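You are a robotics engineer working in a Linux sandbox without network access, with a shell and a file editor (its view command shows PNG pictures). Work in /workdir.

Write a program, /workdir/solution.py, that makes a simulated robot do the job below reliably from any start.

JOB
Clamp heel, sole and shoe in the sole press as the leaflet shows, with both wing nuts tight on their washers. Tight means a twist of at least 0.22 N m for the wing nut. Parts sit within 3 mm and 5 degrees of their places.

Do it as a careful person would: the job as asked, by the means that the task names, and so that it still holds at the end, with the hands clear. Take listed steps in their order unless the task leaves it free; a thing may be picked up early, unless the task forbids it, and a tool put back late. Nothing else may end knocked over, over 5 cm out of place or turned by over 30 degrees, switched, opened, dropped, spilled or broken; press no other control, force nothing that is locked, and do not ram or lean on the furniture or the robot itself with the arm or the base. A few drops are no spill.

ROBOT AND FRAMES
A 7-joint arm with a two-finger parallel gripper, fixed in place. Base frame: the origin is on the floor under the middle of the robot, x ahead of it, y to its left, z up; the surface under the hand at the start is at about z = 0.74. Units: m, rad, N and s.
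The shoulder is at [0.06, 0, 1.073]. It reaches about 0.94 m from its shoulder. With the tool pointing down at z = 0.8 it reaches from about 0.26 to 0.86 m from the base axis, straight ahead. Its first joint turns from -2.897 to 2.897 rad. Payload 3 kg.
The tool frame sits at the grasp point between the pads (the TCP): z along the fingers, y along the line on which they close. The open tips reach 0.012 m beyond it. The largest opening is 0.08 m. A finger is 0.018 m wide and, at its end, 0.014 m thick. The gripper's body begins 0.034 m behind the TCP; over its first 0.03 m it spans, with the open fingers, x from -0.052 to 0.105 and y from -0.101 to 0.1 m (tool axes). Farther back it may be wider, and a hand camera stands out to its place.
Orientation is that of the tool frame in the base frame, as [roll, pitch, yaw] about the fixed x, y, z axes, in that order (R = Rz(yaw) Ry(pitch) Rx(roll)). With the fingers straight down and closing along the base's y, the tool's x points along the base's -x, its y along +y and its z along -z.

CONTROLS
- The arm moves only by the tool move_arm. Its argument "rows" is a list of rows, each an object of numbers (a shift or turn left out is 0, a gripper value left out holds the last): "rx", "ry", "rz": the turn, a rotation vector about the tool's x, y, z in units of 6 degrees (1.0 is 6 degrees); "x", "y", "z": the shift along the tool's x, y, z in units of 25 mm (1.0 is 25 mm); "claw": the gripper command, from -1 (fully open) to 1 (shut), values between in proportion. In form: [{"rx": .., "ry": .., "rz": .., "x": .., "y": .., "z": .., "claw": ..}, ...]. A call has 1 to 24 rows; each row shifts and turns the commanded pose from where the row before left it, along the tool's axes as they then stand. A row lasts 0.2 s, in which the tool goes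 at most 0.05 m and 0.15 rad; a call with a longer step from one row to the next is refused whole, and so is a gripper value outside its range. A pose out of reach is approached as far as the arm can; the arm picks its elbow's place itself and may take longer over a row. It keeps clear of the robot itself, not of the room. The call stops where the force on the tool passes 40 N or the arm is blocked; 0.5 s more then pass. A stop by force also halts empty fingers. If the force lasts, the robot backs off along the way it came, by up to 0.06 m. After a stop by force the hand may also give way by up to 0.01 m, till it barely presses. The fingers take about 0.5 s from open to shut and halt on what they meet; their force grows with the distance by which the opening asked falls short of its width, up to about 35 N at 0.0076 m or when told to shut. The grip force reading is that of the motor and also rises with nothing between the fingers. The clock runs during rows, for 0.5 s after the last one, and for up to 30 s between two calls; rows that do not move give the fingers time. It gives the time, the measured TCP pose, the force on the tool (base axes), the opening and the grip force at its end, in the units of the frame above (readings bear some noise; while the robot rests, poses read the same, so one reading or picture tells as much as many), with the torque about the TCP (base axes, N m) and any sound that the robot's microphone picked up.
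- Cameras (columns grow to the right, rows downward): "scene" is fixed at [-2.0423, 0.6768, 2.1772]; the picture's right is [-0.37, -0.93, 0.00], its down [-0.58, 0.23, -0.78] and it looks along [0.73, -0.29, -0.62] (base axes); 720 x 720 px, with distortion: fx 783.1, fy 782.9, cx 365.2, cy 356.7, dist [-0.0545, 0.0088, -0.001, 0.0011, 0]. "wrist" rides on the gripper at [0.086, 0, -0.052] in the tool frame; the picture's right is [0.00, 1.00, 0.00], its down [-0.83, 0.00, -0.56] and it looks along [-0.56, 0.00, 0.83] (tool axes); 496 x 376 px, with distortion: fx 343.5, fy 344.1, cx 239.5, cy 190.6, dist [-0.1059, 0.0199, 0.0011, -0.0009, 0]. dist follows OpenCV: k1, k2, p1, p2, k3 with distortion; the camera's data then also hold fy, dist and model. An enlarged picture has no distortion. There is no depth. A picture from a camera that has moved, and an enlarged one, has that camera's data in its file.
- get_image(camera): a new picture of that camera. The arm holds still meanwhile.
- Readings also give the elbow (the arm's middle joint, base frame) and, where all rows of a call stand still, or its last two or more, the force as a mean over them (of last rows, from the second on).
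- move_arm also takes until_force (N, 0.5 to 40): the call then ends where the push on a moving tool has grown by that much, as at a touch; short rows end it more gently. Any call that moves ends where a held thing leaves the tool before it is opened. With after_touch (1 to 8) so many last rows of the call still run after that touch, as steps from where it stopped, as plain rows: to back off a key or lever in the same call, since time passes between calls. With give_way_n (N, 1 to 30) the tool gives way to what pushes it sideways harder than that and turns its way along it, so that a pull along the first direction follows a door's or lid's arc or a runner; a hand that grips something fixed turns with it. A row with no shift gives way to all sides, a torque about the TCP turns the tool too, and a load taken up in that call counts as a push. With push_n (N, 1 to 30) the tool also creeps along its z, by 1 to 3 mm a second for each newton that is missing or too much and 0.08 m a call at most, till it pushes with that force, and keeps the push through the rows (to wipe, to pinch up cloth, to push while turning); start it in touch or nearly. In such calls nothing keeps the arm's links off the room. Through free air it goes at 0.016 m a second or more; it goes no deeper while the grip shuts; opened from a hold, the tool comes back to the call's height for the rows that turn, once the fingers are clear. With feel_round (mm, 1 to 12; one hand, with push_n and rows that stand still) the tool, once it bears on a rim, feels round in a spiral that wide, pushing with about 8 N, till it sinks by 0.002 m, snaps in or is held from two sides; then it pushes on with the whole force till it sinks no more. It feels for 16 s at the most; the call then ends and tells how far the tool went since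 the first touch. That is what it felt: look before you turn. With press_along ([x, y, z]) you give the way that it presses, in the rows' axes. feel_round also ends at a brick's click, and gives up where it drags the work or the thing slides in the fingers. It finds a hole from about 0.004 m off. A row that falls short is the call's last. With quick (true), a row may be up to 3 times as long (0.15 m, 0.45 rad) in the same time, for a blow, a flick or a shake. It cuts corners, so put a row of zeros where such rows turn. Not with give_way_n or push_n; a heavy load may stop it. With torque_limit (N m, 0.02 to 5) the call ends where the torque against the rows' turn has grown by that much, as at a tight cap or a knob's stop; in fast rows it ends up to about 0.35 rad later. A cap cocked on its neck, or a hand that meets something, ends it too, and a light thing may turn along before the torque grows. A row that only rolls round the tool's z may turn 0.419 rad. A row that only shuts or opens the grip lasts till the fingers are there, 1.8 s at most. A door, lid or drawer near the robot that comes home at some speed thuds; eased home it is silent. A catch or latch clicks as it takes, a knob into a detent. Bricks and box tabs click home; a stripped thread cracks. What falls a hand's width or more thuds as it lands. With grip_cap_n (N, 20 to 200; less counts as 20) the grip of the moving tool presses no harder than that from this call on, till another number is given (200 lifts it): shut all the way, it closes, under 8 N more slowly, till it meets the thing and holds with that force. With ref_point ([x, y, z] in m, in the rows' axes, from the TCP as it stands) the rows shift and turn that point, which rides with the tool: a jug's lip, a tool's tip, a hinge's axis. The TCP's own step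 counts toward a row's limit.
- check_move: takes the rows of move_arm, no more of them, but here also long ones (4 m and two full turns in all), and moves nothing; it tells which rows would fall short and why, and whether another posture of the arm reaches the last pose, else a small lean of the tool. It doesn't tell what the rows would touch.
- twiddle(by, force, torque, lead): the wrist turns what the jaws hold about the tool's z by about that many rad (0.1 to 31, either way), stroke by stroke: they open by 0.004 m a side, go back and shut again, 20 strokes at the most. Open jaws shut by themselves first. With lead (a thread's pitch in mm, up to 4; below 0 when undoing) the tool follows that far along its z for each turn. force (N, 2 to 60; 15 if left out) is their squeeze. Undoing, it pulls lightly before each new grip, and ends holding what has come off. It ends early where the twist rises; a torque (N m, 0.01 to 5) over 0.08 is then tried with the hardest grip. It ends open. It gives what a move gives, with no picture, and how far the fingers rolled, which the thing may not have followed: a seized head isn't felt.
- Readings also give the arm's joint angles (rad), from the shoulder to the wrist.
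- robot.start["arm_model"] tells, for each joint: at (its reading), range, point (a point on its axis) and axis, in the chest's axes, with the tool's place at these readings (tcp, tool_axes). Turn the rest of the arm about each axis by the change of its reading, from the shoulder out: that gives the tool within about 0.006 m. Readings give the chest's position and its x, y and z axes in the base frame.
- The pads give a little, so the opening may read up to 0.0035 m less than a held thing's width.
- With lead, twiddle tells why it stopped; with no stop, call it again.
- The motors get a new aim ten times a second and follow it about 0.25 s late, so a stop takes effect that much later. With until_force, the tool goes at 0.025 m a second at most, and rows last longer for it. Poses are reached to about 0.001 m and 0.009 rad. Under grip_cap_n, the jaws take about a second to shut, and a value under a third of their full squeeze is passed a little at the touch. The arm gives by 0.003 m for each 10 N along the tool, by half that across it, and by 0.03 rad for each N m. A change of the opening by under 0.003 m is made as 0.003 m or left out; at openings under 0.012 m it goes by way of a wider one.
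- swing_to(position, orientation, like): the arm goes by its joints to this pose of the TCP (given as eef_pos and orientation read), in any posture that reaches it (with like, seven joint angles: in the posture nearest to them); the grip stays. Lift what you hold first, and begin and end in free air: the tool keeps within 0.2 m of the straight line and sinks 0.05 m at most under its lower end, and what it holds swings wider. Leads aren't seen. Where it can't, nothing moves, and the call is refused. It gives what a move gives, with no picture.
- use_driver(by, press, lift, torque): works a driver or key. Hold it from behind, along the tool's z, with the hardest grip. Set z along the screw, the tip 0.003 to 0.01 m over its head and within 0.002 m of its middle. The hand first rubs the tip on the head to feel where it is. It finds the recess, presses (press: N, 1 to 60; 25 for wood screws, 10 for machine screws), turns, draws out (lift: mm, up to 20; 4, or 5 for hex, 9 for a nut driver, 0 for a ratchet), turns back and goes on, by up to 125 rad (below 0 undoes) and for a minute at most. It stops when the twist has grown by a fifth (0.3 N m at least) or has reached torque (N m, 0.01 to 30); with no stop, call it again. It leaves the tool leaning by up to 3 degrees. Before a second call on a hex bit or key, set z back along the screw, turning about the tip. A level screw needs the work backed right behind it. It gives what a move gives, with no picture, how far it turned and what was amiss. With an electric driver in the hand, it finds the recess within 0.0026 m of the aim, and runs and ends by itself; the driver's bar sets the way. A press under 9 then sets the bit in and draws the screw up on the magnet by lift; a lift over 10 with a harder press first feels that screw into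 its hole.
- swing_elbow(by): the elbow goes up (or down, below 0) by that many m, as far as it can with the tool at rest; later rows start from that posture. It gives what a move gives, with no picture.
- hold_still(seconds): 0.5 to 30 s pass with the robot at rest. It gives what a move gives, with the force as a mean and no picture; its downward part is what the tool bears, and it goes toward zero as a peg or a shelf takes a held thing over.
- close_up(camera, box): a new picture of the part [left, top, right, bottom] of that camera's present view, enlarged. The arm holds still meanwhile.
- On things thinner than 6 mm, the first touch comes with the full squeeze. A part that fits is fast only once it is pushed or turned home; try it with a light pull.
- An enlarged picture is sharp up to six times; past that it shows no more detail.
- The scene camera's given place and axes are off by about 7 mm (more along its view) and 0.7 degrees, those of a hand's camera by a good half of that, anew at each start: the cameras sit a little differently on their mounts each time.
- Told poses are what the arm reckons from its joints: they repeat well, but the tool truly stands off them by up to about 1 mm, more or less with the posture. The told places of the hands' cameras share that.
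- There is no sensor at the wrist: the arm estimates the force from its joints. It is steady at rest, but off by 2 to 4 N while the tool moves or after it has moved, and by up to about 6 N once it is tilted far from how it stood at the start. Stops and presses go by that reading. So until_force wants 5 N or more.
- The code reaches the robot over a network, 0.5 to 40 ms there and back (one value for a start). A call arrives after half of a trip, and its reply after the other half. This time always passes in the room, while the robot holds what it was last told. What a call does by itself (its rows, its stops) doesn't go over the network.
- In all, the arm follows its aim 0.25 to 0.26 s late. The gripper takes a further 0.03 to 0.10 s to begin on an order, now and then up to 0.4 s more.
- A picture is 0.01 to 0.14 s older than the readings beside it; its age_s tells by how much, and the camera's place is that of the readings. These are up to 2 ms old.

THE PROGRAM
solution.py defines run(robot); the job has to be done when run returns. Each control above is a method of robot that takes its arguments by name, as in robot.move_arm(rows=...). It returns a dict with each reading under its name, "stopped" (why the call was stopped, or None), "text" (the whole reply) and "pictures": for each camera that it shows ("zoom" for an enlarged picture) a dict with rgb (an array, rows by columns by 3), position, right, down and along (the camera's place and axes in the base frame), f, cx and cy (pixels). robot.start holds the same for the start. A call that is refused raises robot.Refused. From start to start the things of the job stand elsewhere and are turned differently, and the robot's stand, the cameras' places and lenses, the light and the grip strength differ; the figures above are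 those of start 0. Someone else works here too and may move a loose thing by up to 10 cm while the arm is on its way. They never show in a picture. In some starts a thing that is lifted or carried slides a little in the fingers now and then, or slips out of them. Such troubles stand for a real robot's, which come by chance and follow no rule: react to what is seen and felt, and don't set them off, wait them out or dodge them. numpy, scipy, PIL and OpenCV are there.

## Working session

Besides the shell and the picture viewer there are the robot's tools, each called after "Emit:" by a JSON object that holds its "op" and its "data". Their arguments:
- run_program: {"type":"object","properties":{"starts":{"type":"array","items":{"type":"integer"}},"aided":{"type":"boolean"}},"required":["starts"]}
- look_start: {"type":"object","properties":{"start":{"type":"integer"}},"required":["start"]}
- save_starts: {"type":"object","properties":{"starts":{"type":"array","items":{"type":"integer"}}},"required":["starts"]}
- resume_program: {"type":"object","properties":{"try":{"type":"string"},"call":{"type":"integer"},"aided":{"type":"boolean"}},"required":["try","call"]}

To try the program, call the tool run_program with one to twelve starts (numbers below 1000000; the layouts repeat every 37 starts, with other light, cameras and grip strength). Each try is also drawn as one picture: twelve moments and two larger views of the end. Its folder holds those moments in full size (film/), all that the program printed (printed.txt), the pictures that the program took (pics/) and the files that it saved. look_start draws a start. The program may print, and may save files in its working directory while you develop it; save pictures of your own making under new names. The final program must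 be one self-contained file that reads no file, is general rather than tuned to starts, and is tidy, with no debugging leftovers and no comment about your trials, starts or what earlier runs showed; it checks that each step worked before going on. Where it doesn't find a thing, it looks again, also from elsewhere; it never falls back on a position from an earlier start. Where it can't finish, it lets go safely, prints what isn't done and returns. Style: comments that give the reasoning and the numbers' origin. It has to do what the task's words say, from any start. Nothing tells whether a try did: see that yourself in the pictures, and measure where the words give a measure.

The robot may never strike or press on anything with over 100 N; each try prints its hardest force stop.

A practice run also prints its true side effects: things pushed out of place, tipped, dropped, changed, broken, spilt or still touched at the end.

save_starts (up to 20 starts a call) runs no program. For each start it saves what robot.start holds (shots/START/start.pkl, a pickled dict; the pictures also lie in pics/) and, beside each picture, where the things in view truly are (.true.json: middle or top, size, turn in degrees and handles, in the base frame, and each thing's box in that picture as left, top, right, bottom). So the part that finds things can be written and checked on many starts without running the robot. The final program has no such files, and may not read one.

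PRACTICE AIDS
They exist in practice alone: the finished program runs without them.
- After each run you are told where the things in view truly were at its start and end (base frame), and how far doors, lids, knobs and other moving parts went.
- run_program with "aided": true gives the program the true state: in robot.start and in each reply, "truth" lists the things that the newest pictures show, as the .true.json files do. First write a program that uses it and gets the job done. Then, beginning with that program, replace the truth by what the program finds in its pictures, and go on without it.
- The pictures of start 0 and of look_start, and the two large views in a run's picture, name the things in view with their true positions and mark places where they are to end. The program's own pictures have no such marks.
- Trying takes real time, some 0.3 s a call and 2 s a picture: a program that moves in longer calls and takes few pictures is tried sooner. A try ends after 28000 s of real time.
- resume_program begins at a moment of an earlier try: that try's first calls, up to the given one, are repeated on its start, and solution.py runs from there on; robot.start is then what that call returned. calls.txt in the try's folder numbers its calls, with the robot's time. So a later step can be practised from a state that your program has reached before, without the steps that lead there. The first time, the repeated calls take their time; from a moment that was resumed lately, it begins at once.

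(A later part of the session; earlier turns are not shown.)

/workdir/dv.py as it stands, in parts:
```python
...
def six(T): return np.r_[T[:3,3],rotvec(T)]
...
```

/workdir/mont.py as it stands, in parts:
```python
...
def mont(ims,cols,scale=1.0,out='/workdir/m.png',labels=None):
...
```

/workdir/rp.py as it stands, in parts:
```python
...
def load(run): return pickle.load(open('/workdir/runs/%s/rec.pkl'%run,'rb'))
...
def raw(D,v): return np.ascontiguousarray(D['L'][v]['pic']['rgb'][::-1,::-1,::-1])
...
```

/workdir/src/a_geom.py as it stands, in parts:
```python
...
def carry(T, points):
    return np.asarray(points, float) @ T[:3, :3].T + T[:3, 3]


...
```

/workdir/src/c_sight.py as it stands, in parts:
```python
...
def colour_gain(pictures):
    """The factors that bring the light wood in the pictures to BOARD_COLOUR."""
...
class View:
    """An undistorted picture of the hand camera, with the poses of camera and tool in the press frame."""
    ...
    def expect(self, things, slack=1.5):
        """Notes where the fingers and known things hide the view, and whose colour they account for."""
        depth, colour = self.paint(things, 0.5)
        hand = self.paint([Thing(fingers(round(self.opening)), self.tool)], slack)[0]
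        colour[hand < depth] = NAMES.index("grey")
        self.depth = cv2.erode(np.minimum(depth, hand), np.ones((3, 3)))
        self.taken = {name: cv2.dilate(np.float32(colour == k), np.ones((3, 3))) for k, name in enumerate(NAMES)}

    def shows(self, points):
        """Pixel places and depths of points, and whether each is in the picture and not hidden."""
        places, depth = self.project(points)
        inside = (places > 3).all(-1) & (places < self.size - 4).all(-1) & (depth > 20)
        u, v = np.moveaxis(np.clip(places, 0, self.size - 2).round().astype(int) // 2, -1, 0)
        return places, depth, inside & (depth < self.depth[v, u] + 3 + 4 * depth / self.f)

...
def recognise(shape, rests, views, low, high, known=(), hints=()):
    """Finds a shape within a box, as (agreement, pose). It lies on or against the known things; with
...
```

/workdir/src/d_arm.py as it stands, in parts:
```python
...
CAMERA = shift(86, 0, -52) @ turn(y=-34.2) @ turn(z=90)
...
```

```bash
cd /workdir && cat src/d_arm.py src/b_models.py
```

```text
from a_geom import *
# ---------------------------------------------------------------- the arm

DOWN = np.diag([-1.0, 1, -1, 1])
# The hand camera's nominal place and axes in the tool frame, from the robot's description.
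CAMERA = shift(86, 0, -52) @ turn(y=-34.2) @ turn(z=90)


def tool_at(x, y, z, heading):
    """Fingers straight down; heading is the way in which the camera then looks."""
    return shift(x, y, z) @ turn(z=heading) @ DOWN


def heading_of(T):
    return yaw_of(T @ DOWN)


def lean_of(T):
    return rotvec(T @ DOWN @ turn(z=-heading_of(T)))


class Arm:
    """Moves the tool to poses given in a work frame (at first the base, later the press)."""

    def __init__(self, robot):
        self.robot = robot
        self.frame = np.eye(4)
        model = robot.start["arm_model"]
        chest = np.eye(4)
        chest[:3, :3] = np.transpose(robot.start["chest axes"])
        chest[:3, 3] = np.multiply(robot.start["chest position"], 1000)
        self.rest = np.array(model["at"])
        self.range = np.array(model["range"])
        self.pivots = carry(chest, np.multiply(model["point"], 1000))
        self.axes = unit(np.array(model["axis"]) @ chest[:3, :3].T)
        self.take(robot.start)
        self.rest_tool = self.told.copy()
        self.aim = self.told.copy()

    def take(self, reply):
        self.reply = reply
        self.told = shift(*np.multiply(reply["eef_pos"], 1000))
        self.told[:3, :3] = Rotation.from_euler("xyz", reply["orientation"]).as_matrix()
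        self.torque = reply["moment"][2]
        self.opening = reply["opening"] * 1000

    @property
    def pose(self):
        """Where the tool is by its readings."""
        return inv(self.frame) @ self.told

    @property
    def target(self):
        """Where the tool was last sent; rows count from there."""
        return inv(self.frame) @ self.aim

    @property
    def shoulder(self):
        return carry(inv(self.frame), self.pivots[1])

    def bearing(self, place):
        """The direction from the shoulder to a place."""
        d = np.asarray(place)[:2] - self.shoulder[:2]
        return np.degrees(np.arctan2(d[1], d[0]))

    def twist(self, T):
        """The heading as counted from the bearing. The last joint allows -119 to 209 degrees."""
        return wrap(heading_of(T) - self.bearing(T[:3, 3]) - 45) + 45

    def chain(self, angles):
        """The tool's pose, and each joint's pivot and axis, in the base frame."""
        T, pivots, axes = np.eye(4), [], []
        for pivot, axis, angle in zip(self.pivots, self.axes, angles - self.rest):
            pivots.append(carry(T, pivot))
            axes.append(T[:3, :3] @ axis)
            joint = turn(*np.degrees(axis * angle))
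            joint[:3, 3] = pivot - joint[:3, :3] @ pivot
            T = T @ joint
        return T @ self.rest_tool, np.array(pivots), np.array(axes)

    def forearm(self, angles):
        _, pivots, axes = self.chain(angles)
        T = shift(*pivots[5])
        T[:3, :3] = np.c_[-axes[4], np.cross(axes[4], axes[5]), axes[5]]
        return inv(self.frame) @ T

    def posture(self, T):
        """Joint angles for a pose, with no joint near its end, or None. The elbow is up, but close to
        the base it has to go out to one side."""
        if not -108 < self.twist(T) < 198:
            return None
        goal = self.frame @ T
        wrist = carry(goal, [0, 0, -207]) - self.pivots[0]
        swing, roll = np.arctan2(wrist[1], wrist[0]), -np.radians(self.twist(T))
        angles = self.solve(goal, [swing, 0.3, 0, 1.9, 0, 0.9, roll], 0.5)
        if angles is None and norm(wrist) < 330:
            angles = self.solve(goal, [swing + 0.9, -0.7, -1.1, 2.9, -1, 0.8, roll + 0.6], 1.2)
        return angles

    def solve(self, goal, angles, elbow_out):
        low, high = self.range[:, 0] + 0.1, self.range[:, 1] - 0.1
        low[1:5] = -1.35, -elbow_out, 0.7, -1.6   # the arm is fully stretched at 0.47 rad, and clumsy near that
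        high[2:5] = elbow_out, 3.02, 1.6
        angles = np.array(angles)
        for _ in range(30):
            now, pivots, axes = self.chain(angles)
            error = np.r_[(goal - now)[:3, 3] / 300, np.radians(rotvec(goal @ inv(now)))]
            if norm(error) < 0.002:
                return angles
            J = np.c_[np.cross(axes, now[:3, 3] - pivots) / 300, axes].T
            free = np.array([1, 1, 0.3, 1, 1, 1, 1])
            for _ in range(2):
                step = (J * free).T @ np.linalg.solve(J * free @ J.T + 1e-3 * np.eye(6), error)
                free = free * ~((angles <= low) & (step < 0) | (angles >= high) & (step > 0))
            angles = np.clip(angles + step * min(1, 0.5 / max(norm(step), 1e-9)), low, high)
        return None

    def reaches(self, *poses):
        return all(self.posture(T) is not None for T in poses)

    def between(self, A, B, pace, spin=8.0):
        """Poses from A to B, a row apart, turning the way round that the wrist allows."""
        sweep = self.twist(B) - self.twist(A) + wrap(self.bearing(B[:3, 3]) - self.bearing(A[:3, 3]))
        heading, lean, way = heading_of(A), lean_of(A), (B - A)[:3, 3]
        tip = lean_of(B) - lean
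        count = max(1, int(np.ceil(norm(way) / pace)), int(np.ceil((abs(sweep) + norm(tip)) / spin)))
        return [shift(*(A[:3, 3] + t * way)) @ turn(*(lean + t * tip)) @ turn(z=heading + t * sweep) @ DOWN
                for t in np.arange(1, count + 1) / count]

    def follow(self, path, **options):
        """Runs a list of poses as rows. False if the robot stopped or fell short before the end."""
        for first in range(0, len(path), 24):
            rows, before = [], self.target
            for T in path[first:first + 24]:
                step = inv(before) @ T
                values = np.r_[step[:3, 3] / 25, rotvec(step) / 6].round(6).tolist()
                rows.append(dict(zip(("x", "y", "z", "rx", "ry", "rz"), values)))
                before = T
            self.take(self.robot.move_arm(rows=rows, **options))
            self.aim = self.frame @ before
            off, askew = gap_between(self.aim, self.told)
            if self.reply["stopped"] or off > 12 or askew > 8:
                self.aim = self.told.copy()
                return False
        return True

    def move(self, *poses, pace=45.0, settle=0, **options):
        """Goes through the poses on straight lines, pace mm to a row."""
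        for _ in range(2):
            path = [self.target]
            for T in poses:
                path += self.between(path[-1], T, pace)
            done = self.follow(path[1:] + path[-1:] * settle, **options)
            # Rows are relative, so the idea of the aim is drawn toward the readings to keep it from drifting.
            error = inv(self.aim) @ self.told
            near = norm(error[:3, 3]) < 4 and norm(rotvec(error)) < 1.5
            self.aim = self.aim @ nudge(np.r_[error[:3, 3], rotvec(error)] * (0.25 if near else 1))
            if near:
                break
            poses = poses[-1:]
        return done and near

    def trim(self, T):
        """Takes out what a move has left between the readings and the pose T."""
        for _ in range(3):
            off, askew = gap_between(self.pose, T)
            if off > 0.25 or askew > 0.1:
                self.aim = self.told.copy()
                self.follow(self.between(self.pose, T, 10) + [T])
        self.aim = self.told.copy()

    def jaws(self, *widths):
        self.take(self.robot.move_arm(rows=[{"claw": float(np.clip(1 - w / 40, -1, 1))} for w in widths]))
        if self.reply["stopped"] and len(widths) > 1:
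            self.jaws(widths[-1])

    def feel(self, width):
        """Presses down lightly and feels round for a hole."""
        down = -self.told[2, :3]
        self.take(self.robot.move_arm(rows=[{}] * 4, push_n=8, feel_round=width, press_along=down.tolist()))
        self.aim = self.told.copy()

    def roll(self, angle, pace, **options):
        """Turns the tool about its own axis (clockwise from above), pace degrees to a row."""
        count = int(np.ceil(abs(angle) / pace))
        return self.follow([self.target @ turn(z=a) for a in np.linspace(0, angle, count + 1)[1:]], **options)

    def raise_elbow(self):
        """The elbow wanders off to one side while the wrist rolls, and that uses up the wrist's range."""
        here = self.target
        high = shift(z=max(0, 260 - here[2, 3])) @ here   # a swing may sink by 50 mm
        angles = self.posture(high)
        if angles is not None and abs(angles[2]) < 0.5 and abs(angles - self.reply["joint angles"])[::2].max() > 0.7:
            self.move(high)
            orientation = Rotation.from_matrix(self.aim[:3, :3]).as_euler("xyz")
            self.take(self.robot.swing_to(position=(self.aim[:3, 3] / 1000).tolist(),
                                          orientation=orientation.tolist(), like=angles.tolist()))
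            self.move(here, settle=2)
from a_geom import *
# ---------------------------------------------------------------- the shapes of the things
# Sizes are measured in enlarged pictures from several sides. The press frame has its origin on
# the board under the middle of the press, x from HEEL to TOE and z up.

STUD_X, STUD_TOP = 150.0, 145.0
PLATE_TOP, BENCH_TOP = 14.0, -9.0
STAND_Y, STAND_TOP = -170.0, 56.0
BAR_TOP = 132.8                      # with the bar lying on the shoe
NUT_START, NUT_SEAT = 142.8, 135.2   # a nut's underside when it is first on the stud, and on its washer
PITCH = 1.25                         # of an M8 thread

# The sole's outline as (x, left edge, right edge). Heel and toe pad are cut to the same line.
SOLE_LINE = np.array([
    (-119, 1, -1), (-117.5, 8.6, -8.6), (-114, 16.7, -16.7), (-108, 22.4, -22.6), (-100, 26.6, -26.7),
    (-92, 28.4, -27.9), (-75, 29.4, -28.1), (-64, 29.3, -27.6), (-55, 28.9, -25.8), (-38, 28.4, -22.8),
    (-24, 29.1, -21.4), (-12, 30.1, -20.8), (0, 32.7, -23.1), (12, 36.2, -27.6), (19, 37.6, -30.5),
    (34, 40.0, -37.8), (45, 40.6, -40.1), (60, 39.0, -40.5), (73, 36.1, -39.8), (86, 30.8, -36.1),
    (99, 24.0, -30.6), (110, 17.1, -24.1), (116, 12.0, -18.8), (119, 6.8, -13.2)])


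def sole_outline(x0, x1, inset=0.0):
    part = SOLE_LINE[(SOLE_LINE[:, 0] >= x0) & (SOLE_LINE[:, 0] <= x1)] * [1 - inset / 130, 1, 1] + [0, -inset, inset]
    return np.vstack([part[:, [0, 2]], part[::-1, :2]])


def upper(*sections):
    """A piece of the shoe through rounded cross-sections, each given as (x, left edge, right edge, height)."""
    arch = (1, 0), (0.98, 0.25), (0.88, 0.5), (0.66, 0.76), (0.25, 0.98)
    return Solid([(x, (left + right) / 2 + side * wide * (left - right) / 2, high * height)
                  for x, left, right, height in sections for side in (-1, 1) for wide, high in arch], looks="grey")


PINS = [(-114.5, 22.7), (-114.5, -22.7), (-59.3, 33.3), (-58.8, -30.5),
        (45.6, 45.0), (45.1, -43.5), (109.4, 23.0), (109.2, -28.6)]
PRESS = Shape(
    [box(-169.6, 169.6, -59.7, 59.7, 2.5, PLATE_TOP - 0.3, "green"), prism(sole_outline(19, 119), 14, 30, "red"),
     box(-54, -50, -17, 17, 14, 22)]
    + [turned(x, y, [(3, 14), (3, 41), (1.1, 49)], "grey", 12) for x, y in PINS]
    + [turned(x, 0, [(7.5, 14), (7.5, 19)], count=12) for x in (-STUD_X, STUD_X)]
    + [turned(x, 0, [(4, 14), (4, STUD_TOP - 1.7), (3, STUD_TOP)], "grey") for x in (-STUD_X, STUD_X)],
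    twins=[turn(z=180)])
BOARD = Shape(
    [box(-420, 420, -220, 100, BENCH_TOP, 0), box(-700, 580, -252, 500, -50, BENCH_TOP)]
    + [box(x - 8, x + 8, STAND_Y - 25, STAND_Y + 25, 0, STAND_TOP, "tan") for x in (-125, 125)]
    + [box(-390, -340, y - 5, y + 5, 0, 8, "tan") for y in (10, -130)]   # rests for the sole,
    + [box(238, 282, y - 5, y + 5, 0, 8, "tan") for y in (27.5, -7.5)]   # the heel
    + [box(341, 349, y - 20, y + 20, 0, 8, "tan") for y in (10, -50)])   # and the washers
# The hand stays off the trays beside the board, the shelves past the bench and the robot's own column.
KEEP_OUT = Shape([box(-700, -515, -245, 200, BENCH_TOP, 50), box(630, 700, -400, 400, -50, 600)])
COLUMN = Shape([turned(0, 0, [(105, -350), (105, 80)], count=12)])
LEAFLET = Shape([Solid([(x, y + back, z) for x in (-209.3, 209.3) for y, z in ((-94.5, 4.5), (50.4, 267))
                        for back in (0, 3)], "grey"),
                 Solid([(x, y, z) for x in (-205, 205) for y, z in ((-90, 0), (52, 260), (97, 0))], looks="grey")])

HEEL = Shape([prism(sole_outline(-119, -55) + [87, 0], *layer) for layer in ((15.7, 16, "brown"), (0, 15.7, "tan"))],
             twins=[turn(z=90), turn(z=-90), turn(z=180)])
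SOLE = Shape([prism(sole_outline(a, b), 0, 6, "tan") for a, b in
              ((-119, -55), (-55, -38), (-38, -12), (-12, 0), (0, 19), (19, 119))],
             twins=[turn(z=180), shift(z=6) @ turn(x=180)])
# The yellow last shows on the shoe's underside and above its collar, given as (x, middle, half width, height).
COLLAR = [(-110.2, 0, 2.9, 52), (-107, 0.2, 8.6, 50.6), (-98, 0, 14.7, 50), (-88, 0.2, 16.5, 48.7),
          (-72, 0.5, 17.9, 46.7), (-52, 1.1, 17.9, 44.3), (-35, 2.7, 15.7, 47.3), (-19.3, 3.8, 12.5, 54.2),
          (-14, 4.3, 3.4, 65.5), (-94, 0, 5, 68), (-24, 3.8, 4, 69)]
SHOE = Shape(
    [Solid([(x, y + side * half, z) for x, y, half, z in COLLAR for side in (-1, 1)], "yellow"),
     upper((-114, 6, -6, 40), (-108, 16, -16, 43), (-96, 23, -23, 43), (-75, 25, -24, 43), (-12, 26, -17, 43)),
     upper((-12, 26, -17, 62), (15, 32, -25, 50)),
     upper((15, 32, -25, 49), (35, 35.5, -34, 42), (55, 35.5, -36, 37), (75, 31, -35, 33),
           (95, 22, -27, 27), (108, 13, -19, 20), (113, 5, -11, 13))]
    + [prism(sole_outline(a, b, inset), *layer) for a, b in ((-118, -38), (-38, 0), (0, 119))
       for inset, *layer in ((4.5, -0.1, 0, "yellow"), (3.7, 0, 0.3))],
    [ring(-68, 0, 70, 4.7)], [shift(-124) @ turn(z=180)])
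BAR = Shape([prism([(sx * x, sy * y) for sx in (-1, 1) for sy in (-1, 1) for x, y in ((168, 13), (165, 16))],
                   0, 18, "tan"),
             box(-84.5, -38.5, -13, 13, -8, 0, "red"),
             box(58.5, 80.5, -14, 14, -43, 0, "tan"), box(58.5, 80.5, -14, 14, -49, -43, "red")],
            [ring(x, 0, z, 5) for x in (-STUD_X, STUD_X) for z in (0, 18)],
            [shift(z=9) @ T @ shift(z=-9) for T in [turn(x=a) for a in (45, -45, 90, -90, 180)] + [turn(y=180), turn(z=180)]])
WASHER = Shape([turned(0, 0, [(13, 0), (13, 2.4)], "grey", 32)], [ring(0, 0, 2.4, 4.5, 48)])
WING = [(6.3, 2.2), (16, 6), (21, 14), (19.8, 22), (13.2, 22.8), (6.5, 11.6)]
NUT = Shape([turned(0, 0, [(8.5, 0), (8.5, 11)], "brass")]
            + [Solid([(side * x, y, z) for x, z in WING for y in (-1.7, 1.7)], "brass") for side in (-1, 1)],
            [ring(0, 0, 11, 4.25), ring(0, 0, 0, 4.25)])


@lru_cache(None)
def fingers(opening):
    """The fingers in the tool frame. They flare outward from the pads toward the hand."""
    pad = [(9, 0, 12), (9, 14, 12), (9, 0, -8), (9, 15, -8)]
    shank = [(9, 2, -8), (9, 15, -8), (10.5, 10, -37), (10.5, 27, -37)]
    return Shape(Solid([(end * x, side * (opening / 2 + y), z) for x, y, z in piece for end in (-1, 1)], "grey")
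                 for side in (-1, 1) for piece in (pad, shank))


# The hand: its body, the box on its back, the camera with its strut, and the arm's last link.
HAND = Shape([Solid([(end * x, side * y, z) for x, y, z in ((14, 93, -33.5), (18, 101, -42), (20, 102, -100))
                     for end in (-1, 1) for side in (-1, 1)]),
              box(-53, 0, -18, 18, -95, -44),
              Solid([(x, y, z) for x, z in ((67, -68), (88, -46), (112, -62), (98, -90)) for y in (-18, 18)]),
              Solid([(x, y, z) for x, z in ((0, -88), (80, -62), (90, -85), (0, -110)) for y in (-7, 7)]),
              box(-37, 37, -100, 100, -145, -92), turned(0, 0, [(46, -85), (58, -270)], count=12)])
# The forearm, from the sixth joint: z is that joint's axis, along which it bulges, and x points to the elbow.
FOREARM = Shape([Solid(np.vstack([ring(0, 0, -55, 55, 10), ring(0, 0, 135, 50, 10), ring(0, 0, 200, 60, 8)[:, ::-1]]))])
```

```bash
cd /workdir && cat src/a_geom.py harness.py rp.py cases.py wrap.py drop_wrap.py lg.sh ed.py build.py
```

```text
from collections import namedtuple
from contextlib import suppress
from copy import copy
from functools import lru_cache
from itertools import product

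import cv2
import numpy as np
from scipy.sparse import coo_matrix
from scipy.sparse.csgraph import dijkstra
from scipy.spatial import ConvexHull
from scipy.spatial.transform import Rotation

# ---------------------------------------------------------------- poses and solids

inv = np.linalg.inv
norm = np.linalg.norm


def shift(x=0.0, y=0.0, z=0.0):
    T = np.eye(4)
    T[:3, 3] = x, y, z
    return T


def turn(x=0.0, y=0.0, z=0.0):
    """The pose turned by the rotation vector (x, y, z), in degrees."""
    T = np.eye(4)
    T[:3, :3] = cv2.Rodrigues(np.radians([x, y, z]))[0]
    return T


def nudge(d):
    """The pose given by three shifts and a rotation vector."""
    return shift(*d[:3]) @ turn(*d[3:6])


def rotvec(T):
    return Rotation.from_matrix(T[:3, :3]).as_rotvec(degrees=True)


def carry(T, points):
    return np.asarray(points, float) @ T[:3, :3].T + T[:3, 3]


def unit(v):
    return v / np.maximum(norm(v, axis=-1, keepdims=True), 1e-12)


def wrap(angle):
    return (angle + 180) % 360 - 180


def yaw_of(T):
    """The turn about the vertical that is left once the tilt of an upright thing is taken out."""
    return np.degrees(np.arctan2(T[1, 0] - T[0, 1], T[0, 0] + T[1, 1]))


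def tilt_of(T):
    return np.degrees(np.arccos(np.clip(T[2, 2], -1, 1)))


def upright(T):
    return shift(*T[:3, 3]) @ turn(z=yaw_of(T))


def gap_between(A, B):
    """How far two poses are apart: (mm, degrees)."""
    return norm((A - B)[:3, 3]), norm(rotvec(inv(A) @ B))


class Solid:
    """A convex body, with the colour by which it is sought. Without one it only hides and hinders,
    though it may still account for pixels of the colour that it looks."""

    def __init__(self, corners, colour=None, looks=None):
        corners = np.asarray(corners, float)
        hull = ConvexHull(corners)
        self.colour, self.looks = colour, looks or colour
        self.corners = corners[hull.vertices]
        self.planes = np.unique(hull.equations.round(6), axis=0)
        ends, normals = [], []
        for i, neighbours in enumerate(hull.neighbors):
            for k, j in enumerate(neighbours):
                if i < j and hull.equations[i, :3] @ hull.equations[j, :3] < 0.99999:
                    ends.append(corners[np.delete(hull.simplices[i], k)])
                    normals.append(hull.equations[[i, j], :3])
        self.ends, self.normals = np.array(ends), np.array(normals)
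        self.wire = np.insert(np.vstack([self.corners, self.edge_points(5)[0]]), 3, 1, axis=1).T

    def edge_points(self, spacing):
        """Points along the edges, each with the edge's direction and the normals of its two faces."""
        start, span = self.ends[:, 0], self.ends[:, 1] - self.ends[:, 0]
        counts = np.ceil(norm(span, axis=1) / spacing).astype(int)
        edge = np.repeat(np.arange(len(span)), counts)
        part = (np.arange(len(edge)) - (np.cumsum(counts) - counts)[edge] + 0.5) / counts[edge]
        return start[edge] + span[edge] * part[:, None], unit(span)[edge], self.normals[edge]

    def distance(self, points):
        """How far the points are outside (never too much; below zero inside)."""
        return (self.planes[:, :3] @ points.T + self.planes[:, 3:]).max(0)

    def hit(self, eye, rays, grow=0.0):
        """The multiple of each ray at which it enters the body; infinite where it misses."""
        rate = self.planes[:, :3] @ rays.T + 1e-12
        t = (grow - self.planes @ np.r_[eye, 1])[:, None] / rate
        enter, leave = np.where(rate < 0, t, 0).max(0), np.where(rate > 0, t, np.inf).min(0)
        return np.where(enter < leave, enter, np.inf)


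def box(x0, x1, y0, y1, z0, z1, colour=None):
    return Solid([(x, y, z) for x in (x0, x1) for y in (y0, y1) for z in (z0, z1)], colour)


def prism(outline, z0, z1, colour=None):
    return Solid([(x, y, z) for x, y in outline for z in (z0, z1)], colour)


def ring(x, y, z, radius, count=24):
    a = np.arange(count) * 2 * np.pi / count
    return np.c_[x + radius * np.cos(a), y + radius * np.sin(a), np.full(count, z)]


def turned(x, y, profile, colour=None, count=24):
    """A round body from (radius, height) pairs."""
    return Solid(np.vstack([ring(x, y, z, r, count) for r, z in profile]), colour)


class Shape:
    """Convex solids and marks (lines on them, such as a hole's rim), with points along all edges.
    Twins are the turns after which it looks much the same."""

    def __init__(self, solids, marks=(), twins=()):
        self.solids, self.twins = list(solids), twins
        self.corners = np.vstack([s.corners for s in self.solids])
        self.middle = (self.corners.min(0) + self.corners.max(0)) / 2
        self.size = np.ptp(self.corners, axis=0).max()
        self.colours = list(dict.fromkeys(s.colour for s in self.solids if s.colour))
        samples = []
        for k, solid in enumerate(self.solids):
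            if solid.colour:
                points, along, normals = solid.edge_points(min(3, self.size / 45))
                # Where two solids of one colour join, no edge shows.
                keep = np.ones(len(points), bool)
                for other in self.solids:
                    if other is not solid and other.colour == solid.colour:
                        keep &= other.distance(points) > 0.05
                samples.append((points[keep], along[keep], normals[keep], np.full(keep.sum(), k)))
        for line in marks:
            samples.append((line, unit(np.gradient(line, axis=0)), np.zeros((len(line), 2, 3)), np.full(len(line), -1)))
        if samples:
            self.points, self.along, self.normals, self.owner = map(np.concatenate, zip(*samples))

    def edges_from(self, eye):
        """The edge points that show from there, and for each the colour that ends at it ("" if none)."""
        facing = np.einsum("pfi,pi->pf", self.normals, unit(eye - self.points))
        contour = facing[:, 0] * facing[:, 1] < 0
        crease = (facing.min(1) > 0.15) & ((self.normals[:, 0] * self.normals[:, 1]).sum(1) < 0.6)
        index = np.flatnonzero(contour | crease | (self.owner < 0))
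        owner = self.owner[index]
        colour = np.where(contour[index], np.array([s.colour or "" for s in self.solids])[owner], "")
        shows = np.ones(len(index), bool)
        for k, solid in enumerate(self.solids):
            t = np.where(owner == k, np.inf, solid.hit(eye, self.points[index] - eye, -0.05))
            shows &= t > 1
            colour[(t < np.inf) & (colour == (solid.colour or ""))] = ""
        return index[shows], colour[shows]


class Thing:
    """A shape at a pose in the press frame (None while that isn't known)."""

    def __init__(self, shape, pose=None):
        self.shape, self.pose = shape, pose

    @property
    def middle(self):
        return carry(self.pose, self.shape.middle)


def placed(things):
    """The things' solids in the press frame, as (points on the edges, planes, lowest and highest corner)."""
    bodies = []
    for thing in things:
        back = inv(thing.pose)
        for solid in thing.shape.solids:
            corners = carry(thing.pose, solid.corners)
            bodies.append((thing.pose @ solid.wire, solid.planes @ back, corners.min(0), corners.max(0)))
    return bodies


def distance_to(bodies, points):
    """How far each point is from the nearest of the placed solids (never too much)."""
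    return np.min([(planes[:, :3] @ points.T + planes[:, 3:]).max(0) for _, planes, _, _ in bodies], axis=0)


def clearance(bodies, others, least=60.0):
    """The smallest gap between two lists of placed solids (never too much), up to least."""
    low, high = np.array([other[2] for other in others]), np.array([other[3] for other in others])
    apart = np.array([np.maximum(low - body[3], body[2] - high).max(1) for body in bodies])
    for i, j in zip(*np.unravel_index(apart.argsort(None), apart.shape)):
        if apart[i, j] >= least:
            break
        gap = min((others[j][1] @ bodies[i][0]).max(0).min(), (bodies[i][1] @ others[j][0]).max(0).min())
        least = min(least, max(gap, apart[i, j]))
    return least
import sys; sys.path.insert(0,"/workdir/src")
import pickle,time,traceback,os
import f_job
from f_job import *
np.set_printoptions(precision=1,suppress=True,linewidth=200)
TN={'heel':'heel block','sole':'leather sole','shoe':'small patent shoe','bar':'press bar','washer':'press washer','wing':'wing nut'}
def six(T): return None if T is None else '(%.1f %.1f %.1f y%.1f t%.1f)'%(*T[:3,3],np.degrees(np.arctan2(T[1,0],T[0,0])),tilt_of(T))
class Spy:
    def __init__(s,r,n=0): s.r=r;s.start=r.start;s.Refused=r.Refused;s.n=n;s.truth=[];s.time=0
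    def __getattr__(s,k):
        def f(**a):
            s.n+=1
            try: d=getattr(s.r,k)(**a)
            except s.r.Refused as e: print('   REFUSED',k,str(e)[:150]);raise
            if k=='close_up': s.truth=d.get('truth',[])
            else:
                s.time=d.get('time',s.time)
                if d.get('stopped') and 'as was asked' not in d['stopped']: print('   #%d STOP'%s.n,d['stopped'][:110])
                if norm(d.get('contact_force',0))>15: print('   #%d FORCE'%s.n,d['contact_force'])
            return d
        return f
class Dev(Job):
    def __init__(s,robot,n=0): super().__init__(Spy(robot,n));s.L=[];s.tag='';s.states={}
    def travel(s,*a,**k):
        try: super().travel(*a,**k)
        except Mishap: s.say('  travel failed',six(inv(a[0])@s.arm.pose),s.state(),s.arm.reply['joint angles']);raise
    def say(s,*a): print('#%d %.0fs v%d'%(s.robot.n,s.robot.time,len(s.L)),*a)
    def state(s): A=s.arm;return '%s h%.1f F%s M%.2f o%.1f q3 %.1f'%(A.pose[:3,3],heading_of(A.pose),np.array(A.reply['contact_force']),A.torque,A.opening,A.reply['joint angles'][2])
    def err(s,part,pose=None):
        pose=part.pose if pose is None else pose
        T=[(carry(inv(s.arm.frame),np.multiply(t['centre'],1000)),wrap(t['yaw']-yaw_of(s.arm.frame)),t['tilt']) for t in s.robot.truth if t['name']==TN[part.name.split()[0]]]
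        if not T: return ''
        if pose is None: return 'truly %s'%[(p.round().tolist(),round(y),t) for p,y,t in T]
        c=carry(pose,part.shape.middle);p,y,t=min(T,key=lambda q:norm(q[0]-c));return 'truth-%s y%.0f t%d'%(p-c,y,t)
    def snap(s,*a):
        v=super().snap(*a);s.L.append(dict(tag=s.tag,n=s.robot.n,pic=dict(rgb=v.rgb,f=v.f,cx=v.centre[0]+.5,cy=v.centre[1]+.5),told=s.arm.told,opening=v.opening,truth=s.robot.truth,W=s.arm.frame,poses=[t.pose for t in s.fixtures+s.parts],load=s.load and s.load.pose));return v
    def keep(s): s.states[s.robot.n]=dict(W=s.arm.frame,aim=s.arm.aim,mount=s.mount,gain=s.gain,fix=[t.pose for t in s.fixtures],parts=[(p.pose,p.fitted) for p in s.parts])
    def restore(s,run,n):
        D=pickle.load(open('/workdir/runs/%s/rec.pkl'%run,'rb'));d=D['states'][n];s.arm.frame=d['W'];s.arm.aim=d['aim'];s.mount=d['mount'];s.gain=d['gain']
        for t,T in zip(s.fixtures,d['fix']): t.pose=T
        for p,(T,f) in zip(s.parts,d['parts']): p.pose=T;p.fitted=f
    def calibrate(s,p): s.tag='cal';r=super().calibrate(p);s.say('cal',r,six(s.arm.frame),(inv(CAMERA)@s.mount)[:3,3]);return r
    def find_leaflet(s): s.tag='leaflet';super().find_leaflet();s.say('leaflet',six(s.fixtures[-1].pose),[(carry(inv(s.arm.frame),np.multiply(t['centre'],1000)),round(wrap(t['yaw']-yaw_of(s.arm.frame)))) for t in s.robot.truth if 'leaf' in t['name']])
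    def survey(s,*a): s.tag='survey';super().survey(*a);s.say('survey',[None if p.pose is None else p.middle[:2].round().astype(int).tolist() for p in s.parts])
    def inspect(s,p,*a): s.tag='inspect '+p.name;r=super().inspect(p,*a);s.say('inspect',p.name,r,'%.2f'%LAST[0],six(p.pose),s.err(p));return r
    def follow_fixtures(s,v): W=s.arm.frame;L=s.leaflet.pose;super().follow_fixtures(v);s.say('  fixtures',six(inv(W)@s.arm.frame),six(inv(L)@s.leaflet.pose))
    def check_fitted(s,v):
        n=sum(p.fitted for p in s.parts);top=s.parts[min(n,4)-1];T=top.pose;super().check_fitted(v)
        if n: s.say('  fitted',n,sum(p.fitted for p in s.parts),'%.2f'%agreement(top.shape,T,v))
    def refit_press(s,*a,**k): W=s.arm.frame;super().refit_press(*a,**k);s.say('  refit',six(inv(W)@s.arm.frame))
    def locate(s,p): s.keep();s.say('LOCATE',p.name);return super().locate(p)
    def pick(s,p,g):
        s.tag='pick '+p.name;T=p.pose@g.pose;s.say('pick',p.name[:4],'w%.0f c%.0f tw%.0f ln%.0f'%(g.width,g.cost,s.arm.twist(T),norm(lean_of(T))),'tips'*int(g.by_touch));B=p.pose;r=super().pick(p,g);s.say('  picked',(p.pose-B)[:3,3],s.state());return r
    def see_load(s,p,v): B=s.load.pose;super().see_load(p,v);s.say('  load %.2f'%getattr(s,'sure_of_load',0),carry(s.load.pose,p.shape.middle)-carry(B,p.shape.middle),rotvec(s.load.pose@inv(B)),s.err(p,v[-1].tool@s.load.pose))
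    def put(s,p,g,T,fitting):
        s.tag='put '+p.name;s.say('put',six(T),'ln%.0f'%norm(lean_of(T@g.pose)))
        try: super().put(p,g,T,fitting)
        finally: s.say('  down',s.load and six(s.arm.pose@s.load.pose),s.state())
    def lower(s,T,*a,**k):
        r=super().lower(T,*a,**k)
        if r>2.4 and not s.load: s.say('  short %.1f'%r,s.state())
        return r
    def drag(s,p):
        s.tag='drag';o=s.arm.move
        def move(*a,**k): r=o(*a,**k);s.say('  drag',s.state(),'ln%.0f'%norm(lean_of(s.arm.pose)));return r
        s.arm.move=move
        try: super().drag(p)
        finally: del s.arm.move
    def start_thread(s,n): super().start_thread(n);s.say('  started',six(s.arm.pose@s.load.pose),s.state())
    def reach_nut(s,n): s.tag='reach';B=n.pose;super().reach_nut(n);s.say('  reach',six(n.pose),'dyaw %.0f'%(wrap(2*(yaw_of(n.pose)-yaw_of(B)))/2),s.err(n))
    def leave_nut(s): s.say('  leave',s.state());super().leave_nut()
    def screw(s,n,*a,**k): s.keep();r=super().screw(n,*a,**k);s.say('screw',n.name[-4:],np.array(a),r);return r
    def gap_under(s,n,w): s.tag='gap';z=n.pose[2,3];r=super().gap_under(n,w);s.say('gap %.2f z %.2f expected %.2f'%(r,n.pose[2,3],z),s.err(n));return r
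    def tighten(s,n):
        s.keep();M=[];o=s.arm.roll
        def roll(*a,**k): r=o(*a,**k);M.append(s.arm.torque);return r
        s.arm.roll=roll
        try: r=super().tighten(n)
        finally: del s.arm.roll
        s.say('tighten',n.name[-4:],r,len(M),M[-5:]);return r
    def clamp(s): s.keep();s.say('CLAMP');super().clamp()
    def save(s): pickle.dump(dict(L=s.L,states=s.states,start=dict(s.robot.start),mount=s.mount,gain=s.gain),open('rec.pkl','wb'))
DROP={}
def dropping(J,odds,seed):
    """lets the first carry of each part go at a random moment"""
    rng=np.random.default_rng(seed);done=set();follow=J.arm.follow;put=J.put
    def put2(p,*a,**k):
        if p.name not in done and rng.random()<odds.get(p.name.split()[0],0): done.add(p.name);DROP['row']=int(rng.integers(2,22))
        return put(p,*a,**k)
    def follow2(path,**o):
        if 'row' not in DROP: return follow(path,**o)
        k=min(DROP.pop('row'),len(path)-3);w=J.arm.opening;real=J.arm.robot
        class R:
            def move_arm(s,rows,**o): rows[k]['claw']=float(np.clip(1-(max(w,10)+12)/40,-1,1));return real.move_arm(rows=rows,**o)
        J.arm.robot=R();follow(path[:k+2],**o);J.arm.robot=real;J.say('DROP',J.tag,J.arm.pose[:3,3]);J.arm.jaws(80);J.arm.reply['stopped']='forced drop';return False
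    J.put=put2;J.arm.follow=follow2
def droptest(odds):
    def body(J): dropping(J,odds,int(J.robot.start['pictures']['wrist']['rgb'].sum()));J.clamp=lambda:None;Dev.work(J)
    return body
LAST=[0];_r=f_job.recognise
def rec(*a,**k): r=_r(*a,**k);LAST[0]=r[0];return r
f_job.recognise=rec
def go(robot,body=None,resume=None):
    if resume:
        D=pickle.load(open('/workdir/runs/%s/rec.pkl'%resume[0],'rb'));now=robot.start;spy=Spy(robot);spy.start=D['start'];robot=type('R',(),dict(start=D['start'],Refused=robot.Refused,__getattr__=lambda s,k,r=robot:getattr(r,k)))()
    J=Dev(robot,resume[1] if resume else 0)
    if resume: J.arm.take(now if 'eef_pos' in now else J.robot.hold_still(seconds=0.5));J.restore(*resume)
    try: (body or Dev.work)(J);J.say('DONE')
    except (Stuck,Mishap) as e: J.say('NOT DONE',e)
    except Exception: print(traceback.format_exc()[-900:])
    finally: J.save()
    J.withdraw()
def quiet(robot,*a,**k):
    import contextlib
    with open('log.txt','w',buffering=1) as f,contextlib.redirect_stdout(f): go(robot,*a,**k)
    L=open('log.txt').read().splitlines();print('\n'.join([l[:90] for l in L if l.startswith('Trying') and 'forced' not in l][:3]+L[-1:]))
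def resumed(robot,cases):
    """cases: (run, call, body); the one whose time fits is taken"""
    def when(r,n): return [float(l.split()[1]) for l in open('/workdir/runs/%s/calls.txt'%r) if l.split()[0]==str(n)][0]
    r,n,body=min(cases,key=lambda c:abs(when(*c[:2])-robot.start['time']));quiet(robot,body,(r,n))
def only(k): return lambda J:J.bring(J.parts[k])
def steps(k,n):
    def body(J):
        p=J.parts[k]
        for _ in range(n):
            try: J.locate(p);J.advance(p,False)
            except Mishap as e: print('Trying again',e);p.pose=None
        J.locate(p)
    return body
"""offline replay helpers"""
import sys,pickle,time
sys.path.insert(0,'/workdir');sys.path.insert(0,'/workdir/src')
from harness import *
from dv import classes,draw
from mont import mont
def load(run): return pickle.load(open('/workdir/runs/%s/rec.pkl'%run,'rb'))
class R0:
    class Refused(Exception): pass
def job(D,v):
    """the job as it stood when view v was taken"""
    r=R0();r.start=D['start'];J=Job(r);l=D['L'][v]
    J.arm.frame=l['W'];J.arm.told=l['told'].copy();J.arm.aim=l['told'].copy();J.arm.opening=l['opening'];J.mount=D['mount'];J.gain=D['gain']
    n=len(l['poses'])-8
    for t,T in zip(J.fixtures,l['poses'][:n]): t.pose=T
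    for p,T in zip(J.parts,l['poses'][n:]): p.pose=T
    return J
def view(D,v,W=None): l=D['L'][v];return View(l['pic'],inv(l['W'] if W is None else W)@l['told'],D['mount'],l['opening'],D['gain'])
def raw(D,v): return np.ascontiguousarray(D['L'][v]['pic']['rgb'][::-1,::-1,::-1])
def true(D,v,name,W=None):
    l=D['L'][v];W=l['W'] if W is None else W
    return [(carry(inv(W),np.multiply(t['centre'],1000)),wrap(t['yaw']-yaw_of(W)),t['tilt']) for t in l['truth'] if name in t['name']]
def why(J,p,gi=0,pitches=(0,)):
    P=J.planner(but=p);A=J.arm;g=p.grips[gi]
    for side in (0,180):
      for pitch in pitches:
        for nm,pose in (('here',p.pose),('goal',p.goal)):
          T=pose@g.frame@turn(z=side)@turn(y=pitch)@DOWN@shift(z=-g.ahead);hv=T@shift(z=-55)
          if T[2,2]>-0.6: continue
          print(nm,side,pitch,'tw%d'%A.twist(T),[int(A.reaches(X)) for X in (T,hv,shift(z=90)@hv)],'f%.1f hand%.1f self%.1f out%s strain%.1f'%(P.finger_room(T,g.width+10,g.width),clearance(placed([Thing(HAND,T)]),P.obstacles),clearance(placed([Thing(HAND,T)]),placed([Thing(p.shape,pose)])),[round(P.room(X,g.width+10)) for X in (T@shift(z=-18),hv,shift(z=90)@hv)],P.strain(T,g.width+10)))
from rp import *
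def last(run,k):
    D=load(run);I=[i for i,l in enumerate(D['L']) if l['tag'].startswith('inspect')];i=I[-1]
    J=job(D,i);p=J.parts[k];V=[view(D,j,D['L'][i]['W']) for j in I[-3:]]
    for q in J.parts[:k]: q.fitted=True
    for v in V: v.expect(J.things(but=p))
    p.pose=fit(p.shape,p.pose,V,FREE,4);return J,p
def far(sign=1,yaw=186,x=344,y=123,t=118.5):
    D=load('021_start18');J=job(D,len(D['L'])-1)
    for q in J.parts[:7]: q.pose=q.goal;q.fitted=True
    J.leaflet.pose=shift(8,246,-9);p=J.parts[7];A=turn(z=yaw)@turn(x=sign*t);p.pose=shift(x,y,-9-carry(A,NUT.corners)[:,2].min())@shift(*-carry(A,NUT.middle)[:2])@A;return J,p
CASES=dict(s6=('021_start6',2),s21=('021_start21',2),s9=('021_start9',1),s19=('021_start19',1),s15=('021_start15',1),s16=('021_start16',0),s18=('021_start18',4))
def desc(J,p,plan):
    g=plan.grasp;T=p.pose@g.pose
    return '%s w%.0f%s c%.0f ln%.0f tw%.0f -> %s %s ln%.0f'%(p.name[:4],g.width,'r'*g.rough,plan.cost,tilt_of(T@DOWN),J.arm.twist(T),'goal' if plan.rest is None else six(plan.rest),'t%.0f'%tilt_of(plan.pose),tilt_of(plan.pose@g.pose@DOWN))
def solve(J,p,say=print):
    """plays the planner through to the goal"""
    for k in range(5):
        t=time.time();q=p;plan=J.planner(p).plan(p)
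        if not plan.grasp:
            for q,room in J.in_the_way(p):
                P=J.planner(q);P.reserved=room;plan=P.plan(q,True)
                if plan.grasp: break
        if not plan.grasp: say('    NOPLAN %.0fs'%(time.time()-t));return -1
        say('   ',desc(J,q,plan),'%.0fs'%(time.time()-t))
        if plan.rest is None: return k
        q.pose=plan.rest
    return -2
import sys; sys.path.insert(0,"/workdir")
from harness import *
def run(robot): quiet(robot)
import sys; sys.path.insert(0,"/workdir")
from harness import *
def run(robot): quiet(robot,droptest(dict(heel=1,sole=1,shoe=1,bar=1,washer=1,wing=1)))
#!/bin/bash
# lg.sh run pattern before after
grep -v "refit\|LOCATE" runs/$1/log.txt | grep -B${3:-3} -A${4:-2} -m${5:-9} -E "$2" | cut -c1-${6:-190}
def sub(f,a,b,n=1):
    f='/workdir/src/'+{'a':'a_geom','b':'b_models','c':'c_sight','d':'d_arm','e':'e_plan','f':'f_job','h':'../harness'}[f]+'.py'
    s=open(f).read();assert s.count(a)>=1,(f,a);assert n==0 or s.count(a)==1,('many',a);open(f,'w').write(s.replace(a,b))
import re,glob
head='''"""Clamps heel, sole and shoe in the sole press and tightens both wing nuts.

The hand camera finds each thing by fitting its shape to pictures from several sides. A planner picks
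a grasp and a way that clear all known things. Each part is lowered by feel and looked at again before
the next one is taken. Lengths are in mm and angles in degrees, unless a comment says otherwise."""

'''
parts=[re.sub(r'^from [a-f]_\w+ import \*\n','',open(f).read(),flags=re.M).strip('\n') for f in sorted(glob.glob('/workdir/src/[a-f]_*.py'))]
open('/workdir/solution.py','w').write(head+'\n\n\n'.join(parts)+'\n')
```

```bash
cd /workdir && cat runs/029_start32/log.txt | cut -c1-200; ls runs/029_start32 runs/029_start32/pics; cat runs/029_start32/calls.txt | cut -c1-120 | head -40; python tab.py 2>/dev/null | sed -n 30,38p | cut -c1-220
```

```text
#45 94s v12 NOT DONE the press was not found
runs/029_start32:
calls.txt
film
film.png
log.txt
pics
printed.txt
rec.pkl
solution.py

runs/029_start32/pics:
000_scene.json
000_scene.png
000_wrist.json
000_wrist.png
004_zoom.json
004_zoom.png
007_zoom.json
007_zoom.png
009_zoom.json
009_zoom.png
012_zoom.json
012_zoom.png
018_zoom.json
018_zoom.png
025_zoom.json
025_zoom.png
033_zoom.json
033_zoom.png
035_zoom.json
035_zoom.png
038_zoom.json
038_zoom.png
040_zoom.json
040_zoom.png
046_zoom.json
046_zoom.png
056_zoom.json
056_zoom.png
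1 0.8 s move_arm
2 1.5 s move_arm
3 3.7 s move_arm
4 3.7 s close_up
5 7.1 s move_arm
6 7.1 s close_up
7 11.4 s move_arm
8 11.4 s close_up
9 16.1 s move_arm
10 16.1 s close_up
11 22.1 s move_arm
12 22.9 s move_arm
13 24.8 s swing_to
14 26.0 s move_arm
15 26.0 s close_up
16 33.5 s move_arm
17 34.6 s move_arm
18 35.4 s move_arm
19 37.3 s swing_to
20 38.4 s move_arm
21 38.5 s close_up
22 43.1 s move_arm
23 45.9 s move_arm
24 46.6 s move_arm
25 50.2 s swing_to
26 51.4 s move_arm
27 51.4 s close_up
28 54.5 s move_arm
29 54.5 s close_up
30 58.4 s move_arm
31 58.4 s close_up
32 63.0 s move_arm
33 63.0 s close_up
34 68.6 s move_arm
35 69.3 s move_arm
36 71.3 s swing_to
37 72.5 s move_arm
38 72.5 s close_up
39 81.2 s move_arm
40 87.8 s move_arm
29 y-45 R(-60,-632) H:home S(-267,6,z84,y-86) B(-17,-114,z65,y26,t90) N(265,-45,z60,y30) N(357,154,z60,y72)
30 y-45 R(-10,-532) H(250,102,z63,y-25,t12) B(114,-88,z65,y169,t90) N(452,-110,z47,y86,t118) N(354,111,z60,y-164)
31 y-45 R(40,-582) H:home B:home N(431,-25,z53,y-139,t16) N(316,-95,z60,y14)
32 y-45 R(-60,-682) H:home B(-32,-56,z69,y0,t12) N(243,-45,z60,y95) N(401,-58,z60,y115)
33 y-45 R(-60,-532) H(267,146,z57,y163) B(-3,-99,z65,y0,t90) N(224,-47,z60,y145) N(392,-19,z60,y-96)
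34 y-45 R(-60,-632) H(232,139,z57,y-136) B:home N(239,-159,z60,y90) N(275,35,z60,y11)
35 y-45 R(-60,-632) H(228,76,z63,y-53,t12) S(-241,-66,z84,y-84) B:home N(229,-148,z60,y-91) N(371,-67,z60,y102)
36 y-45 R(-10,-532) H(245,148,z57,y-74) B:home N(245,-151,z60,y-172) N(269,-93,z60,y73)
```

```bash
cd /workdir && export OMP_NUM_THREADS=1 OPENBLAS_NUM_THREADS=1 && cat mont.py dv.py && cat > t1.py <<'E'
from rp import *
D=load('029_start32')
ims=[]
for i,l in enumerate(D['L']):
    g=colour_gain([l['pic']['rgb']]);v=View(l['pic'],inv(l['W'])@l['told'],CAMERA,80,g);v.expect([],slack=8)
    s,p=recognise(PRESS,[np.eye(4)],[v],(-400,-900,5),(1000,900,25))
    print(i,g.round(2)*100,'%.2f'%s,six(p),p is not None and v.shows(carry(p,PRESS.points))[2].mean(),[(t['name'],t['centre']) for t in l['truth'] if 'sole press' in t['name']])
    ims.append(raw(D,i))
mont(ims,4,0.7)
E
python t1.py
```

```text
import sys,cv2,numpy as np
def mont(ims,cols,scale=1.0,out='/workdir/m.png',labels=None):
    ims=[cv2.imread(i) if isinstance(i,str) else i for i in ims]
    h=max(i.shape[0] for i in ims);w=max(i.shape[1] for i in ims)
    rows=(len(ims)+cols-1)//cols
    M=np.zeros((rows*h,cols*w,3),np.uint8)
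    for k,i in enumerate(ims):
        if i.ndim==2: i=cv2.cvtColor(i,cv2.COLOR_GRAY2BGR)
        M[k//cols*h:k//cols*h+i.shape[0],k%cols*w:k%cols*w+i.shape[1]]=i
        if labels: cv2.putText(M,str(labels[k]),(k%cols*w+4,k//cols*h+int(16/min(scale,1))),0,0.5/min(scale,1),(0,255,255),1 if scale>0.7 else 2)
    cv2.imwrite(out,cv2.resize(M,None,fx=scale,fy=scale,interpolation=cv2.INTER_AREA if scale<1 else cv2.INTER_CUBIC))
if __name__=='__main__':
    f=sys.argv[3:]
    mont(f,int(sys.argv[1]),float(sys.argv[2]),labels=[x.split('/')[-1][:-4] for x in f])
import sys,pickle,glob,time
sys.path.insert(0,'/workdir/src')
from c_sight import *
from d_arm import CAMERA
from mont import mont
np.set_printoptions(precision=2,suppress=True,linewidth=170)
def surveys(only=None):
    for f in sorted(glob.glob('runs/00[89]*/rec.pkl'),key=lambda f:int(f.split('start')[1].split('/')[0])):
        s=int(f.split('start')[1].split('/')[0])
        if only and s not in only: continue
        D=pickle.load(open(f,'rb'));D['s']=s
        r=inv(D['W'])[:3,3]; r2=np.round((r[:2]-[-10,-542])/50)*50+[-10,-542]
        D['W']=D['W']@shift(*(r[:2]-r2),-0.3)
        yield D
def truth(D,name):
    return [(carry(inv(D['W']),np.multiply(t['centre'],1000)),wrap(t['yaw']-yaw_of(D['W'])),t['tilt']) for t in D['things'] if t['name'].endswith(name)]
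PAL=dict(wood=(110,110,110),tan=(0,140,255),brass=(255,0,255),yellow=(0,255,255),brown=(30,50,110),red=(0,0,255),green=(0,170,0),grey=(255,200,160))
def classes(v): return np.ascontiguousarray(sum(v.share[k][...,None]*np.array(c) for k,c in PAL.items()).astype(np.uint8)[::-1,::-1])
def draw(v,items,sc=1):
    im=cv2.resize(np.clip(v.image[:,:,::-1],0,255).astype(np.uint8),None,fx=sc,fy=sc)
    for sh,T in items:
        P,o,f,w=v.match(sh,T,2,False)
        for u,k in zip(v.project(P)[0],(abs(f)<0.7)&(w>0)): cv2.circle(im,tuple(np.round(((u+0.5)*sc-0.5)*16).astype(int)),8,(0,255,0) if k else (255,0,255),-1,cv2.LINE_AA,4)
    return np.ascontiguousarray(im[::-1,::-1])
def six(T): return np.r_[T[:3,3],rotvec(T)]
def mk(D,tag,W,mount,gain): return [View(l['pic'],inv(W)@l['told'],mount,l.get('opening',80),gain) for l in D['L'] if l['tag']==tag]
0 [92. 91. 87.] 0.82 (567.3 481.2 -0.5 y-45.2 t0.0) 0.65961049957663 []
1 [76. 76. 71.] 0.80 (566.6 479.0 0.5 y-45.3 t0.0) 0.6750635055038103 []
2 [90. 89. 83.] 0.00 None False []
3 [74. 74. 70.] 0.76 (567.6 478.0 0.2 y-45.2 t0.0) 0.4113039796782388 []
4 [99. 99. 96.] 0.19 (432.4 -688.3 2.0 y67.8 t0.0) 0.22375105842506351 []
5 [84. 84. 82.] 0.00 None False []
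6 [91. 90. 85.] 0.71 (568.0 480.6 0.3 y134.6 t0.0) 0.4246401354784081 []
7 [83. 81. 78.] 0.80 (567.7 478.6 -0.1 y-45.3 t0.0) 0.5743014394580863 []
8 [95. 94. 88.] 0.82 (721.5 482.6 -0.2 y-135.4 t0.0) 0.021591871295512276 []
9 [78. 76. 73.] 0.59 (527.9 529.1 0.2 y134.9 t0.0) 0.03725656223539373 []
10 [97. 97. 94.] 0.11 (400.0 -573.7 -0.1 y-41.1 t0.0) 0.3871718882303133 []
11 [197. 193. 175.] 0.00 None False []
```

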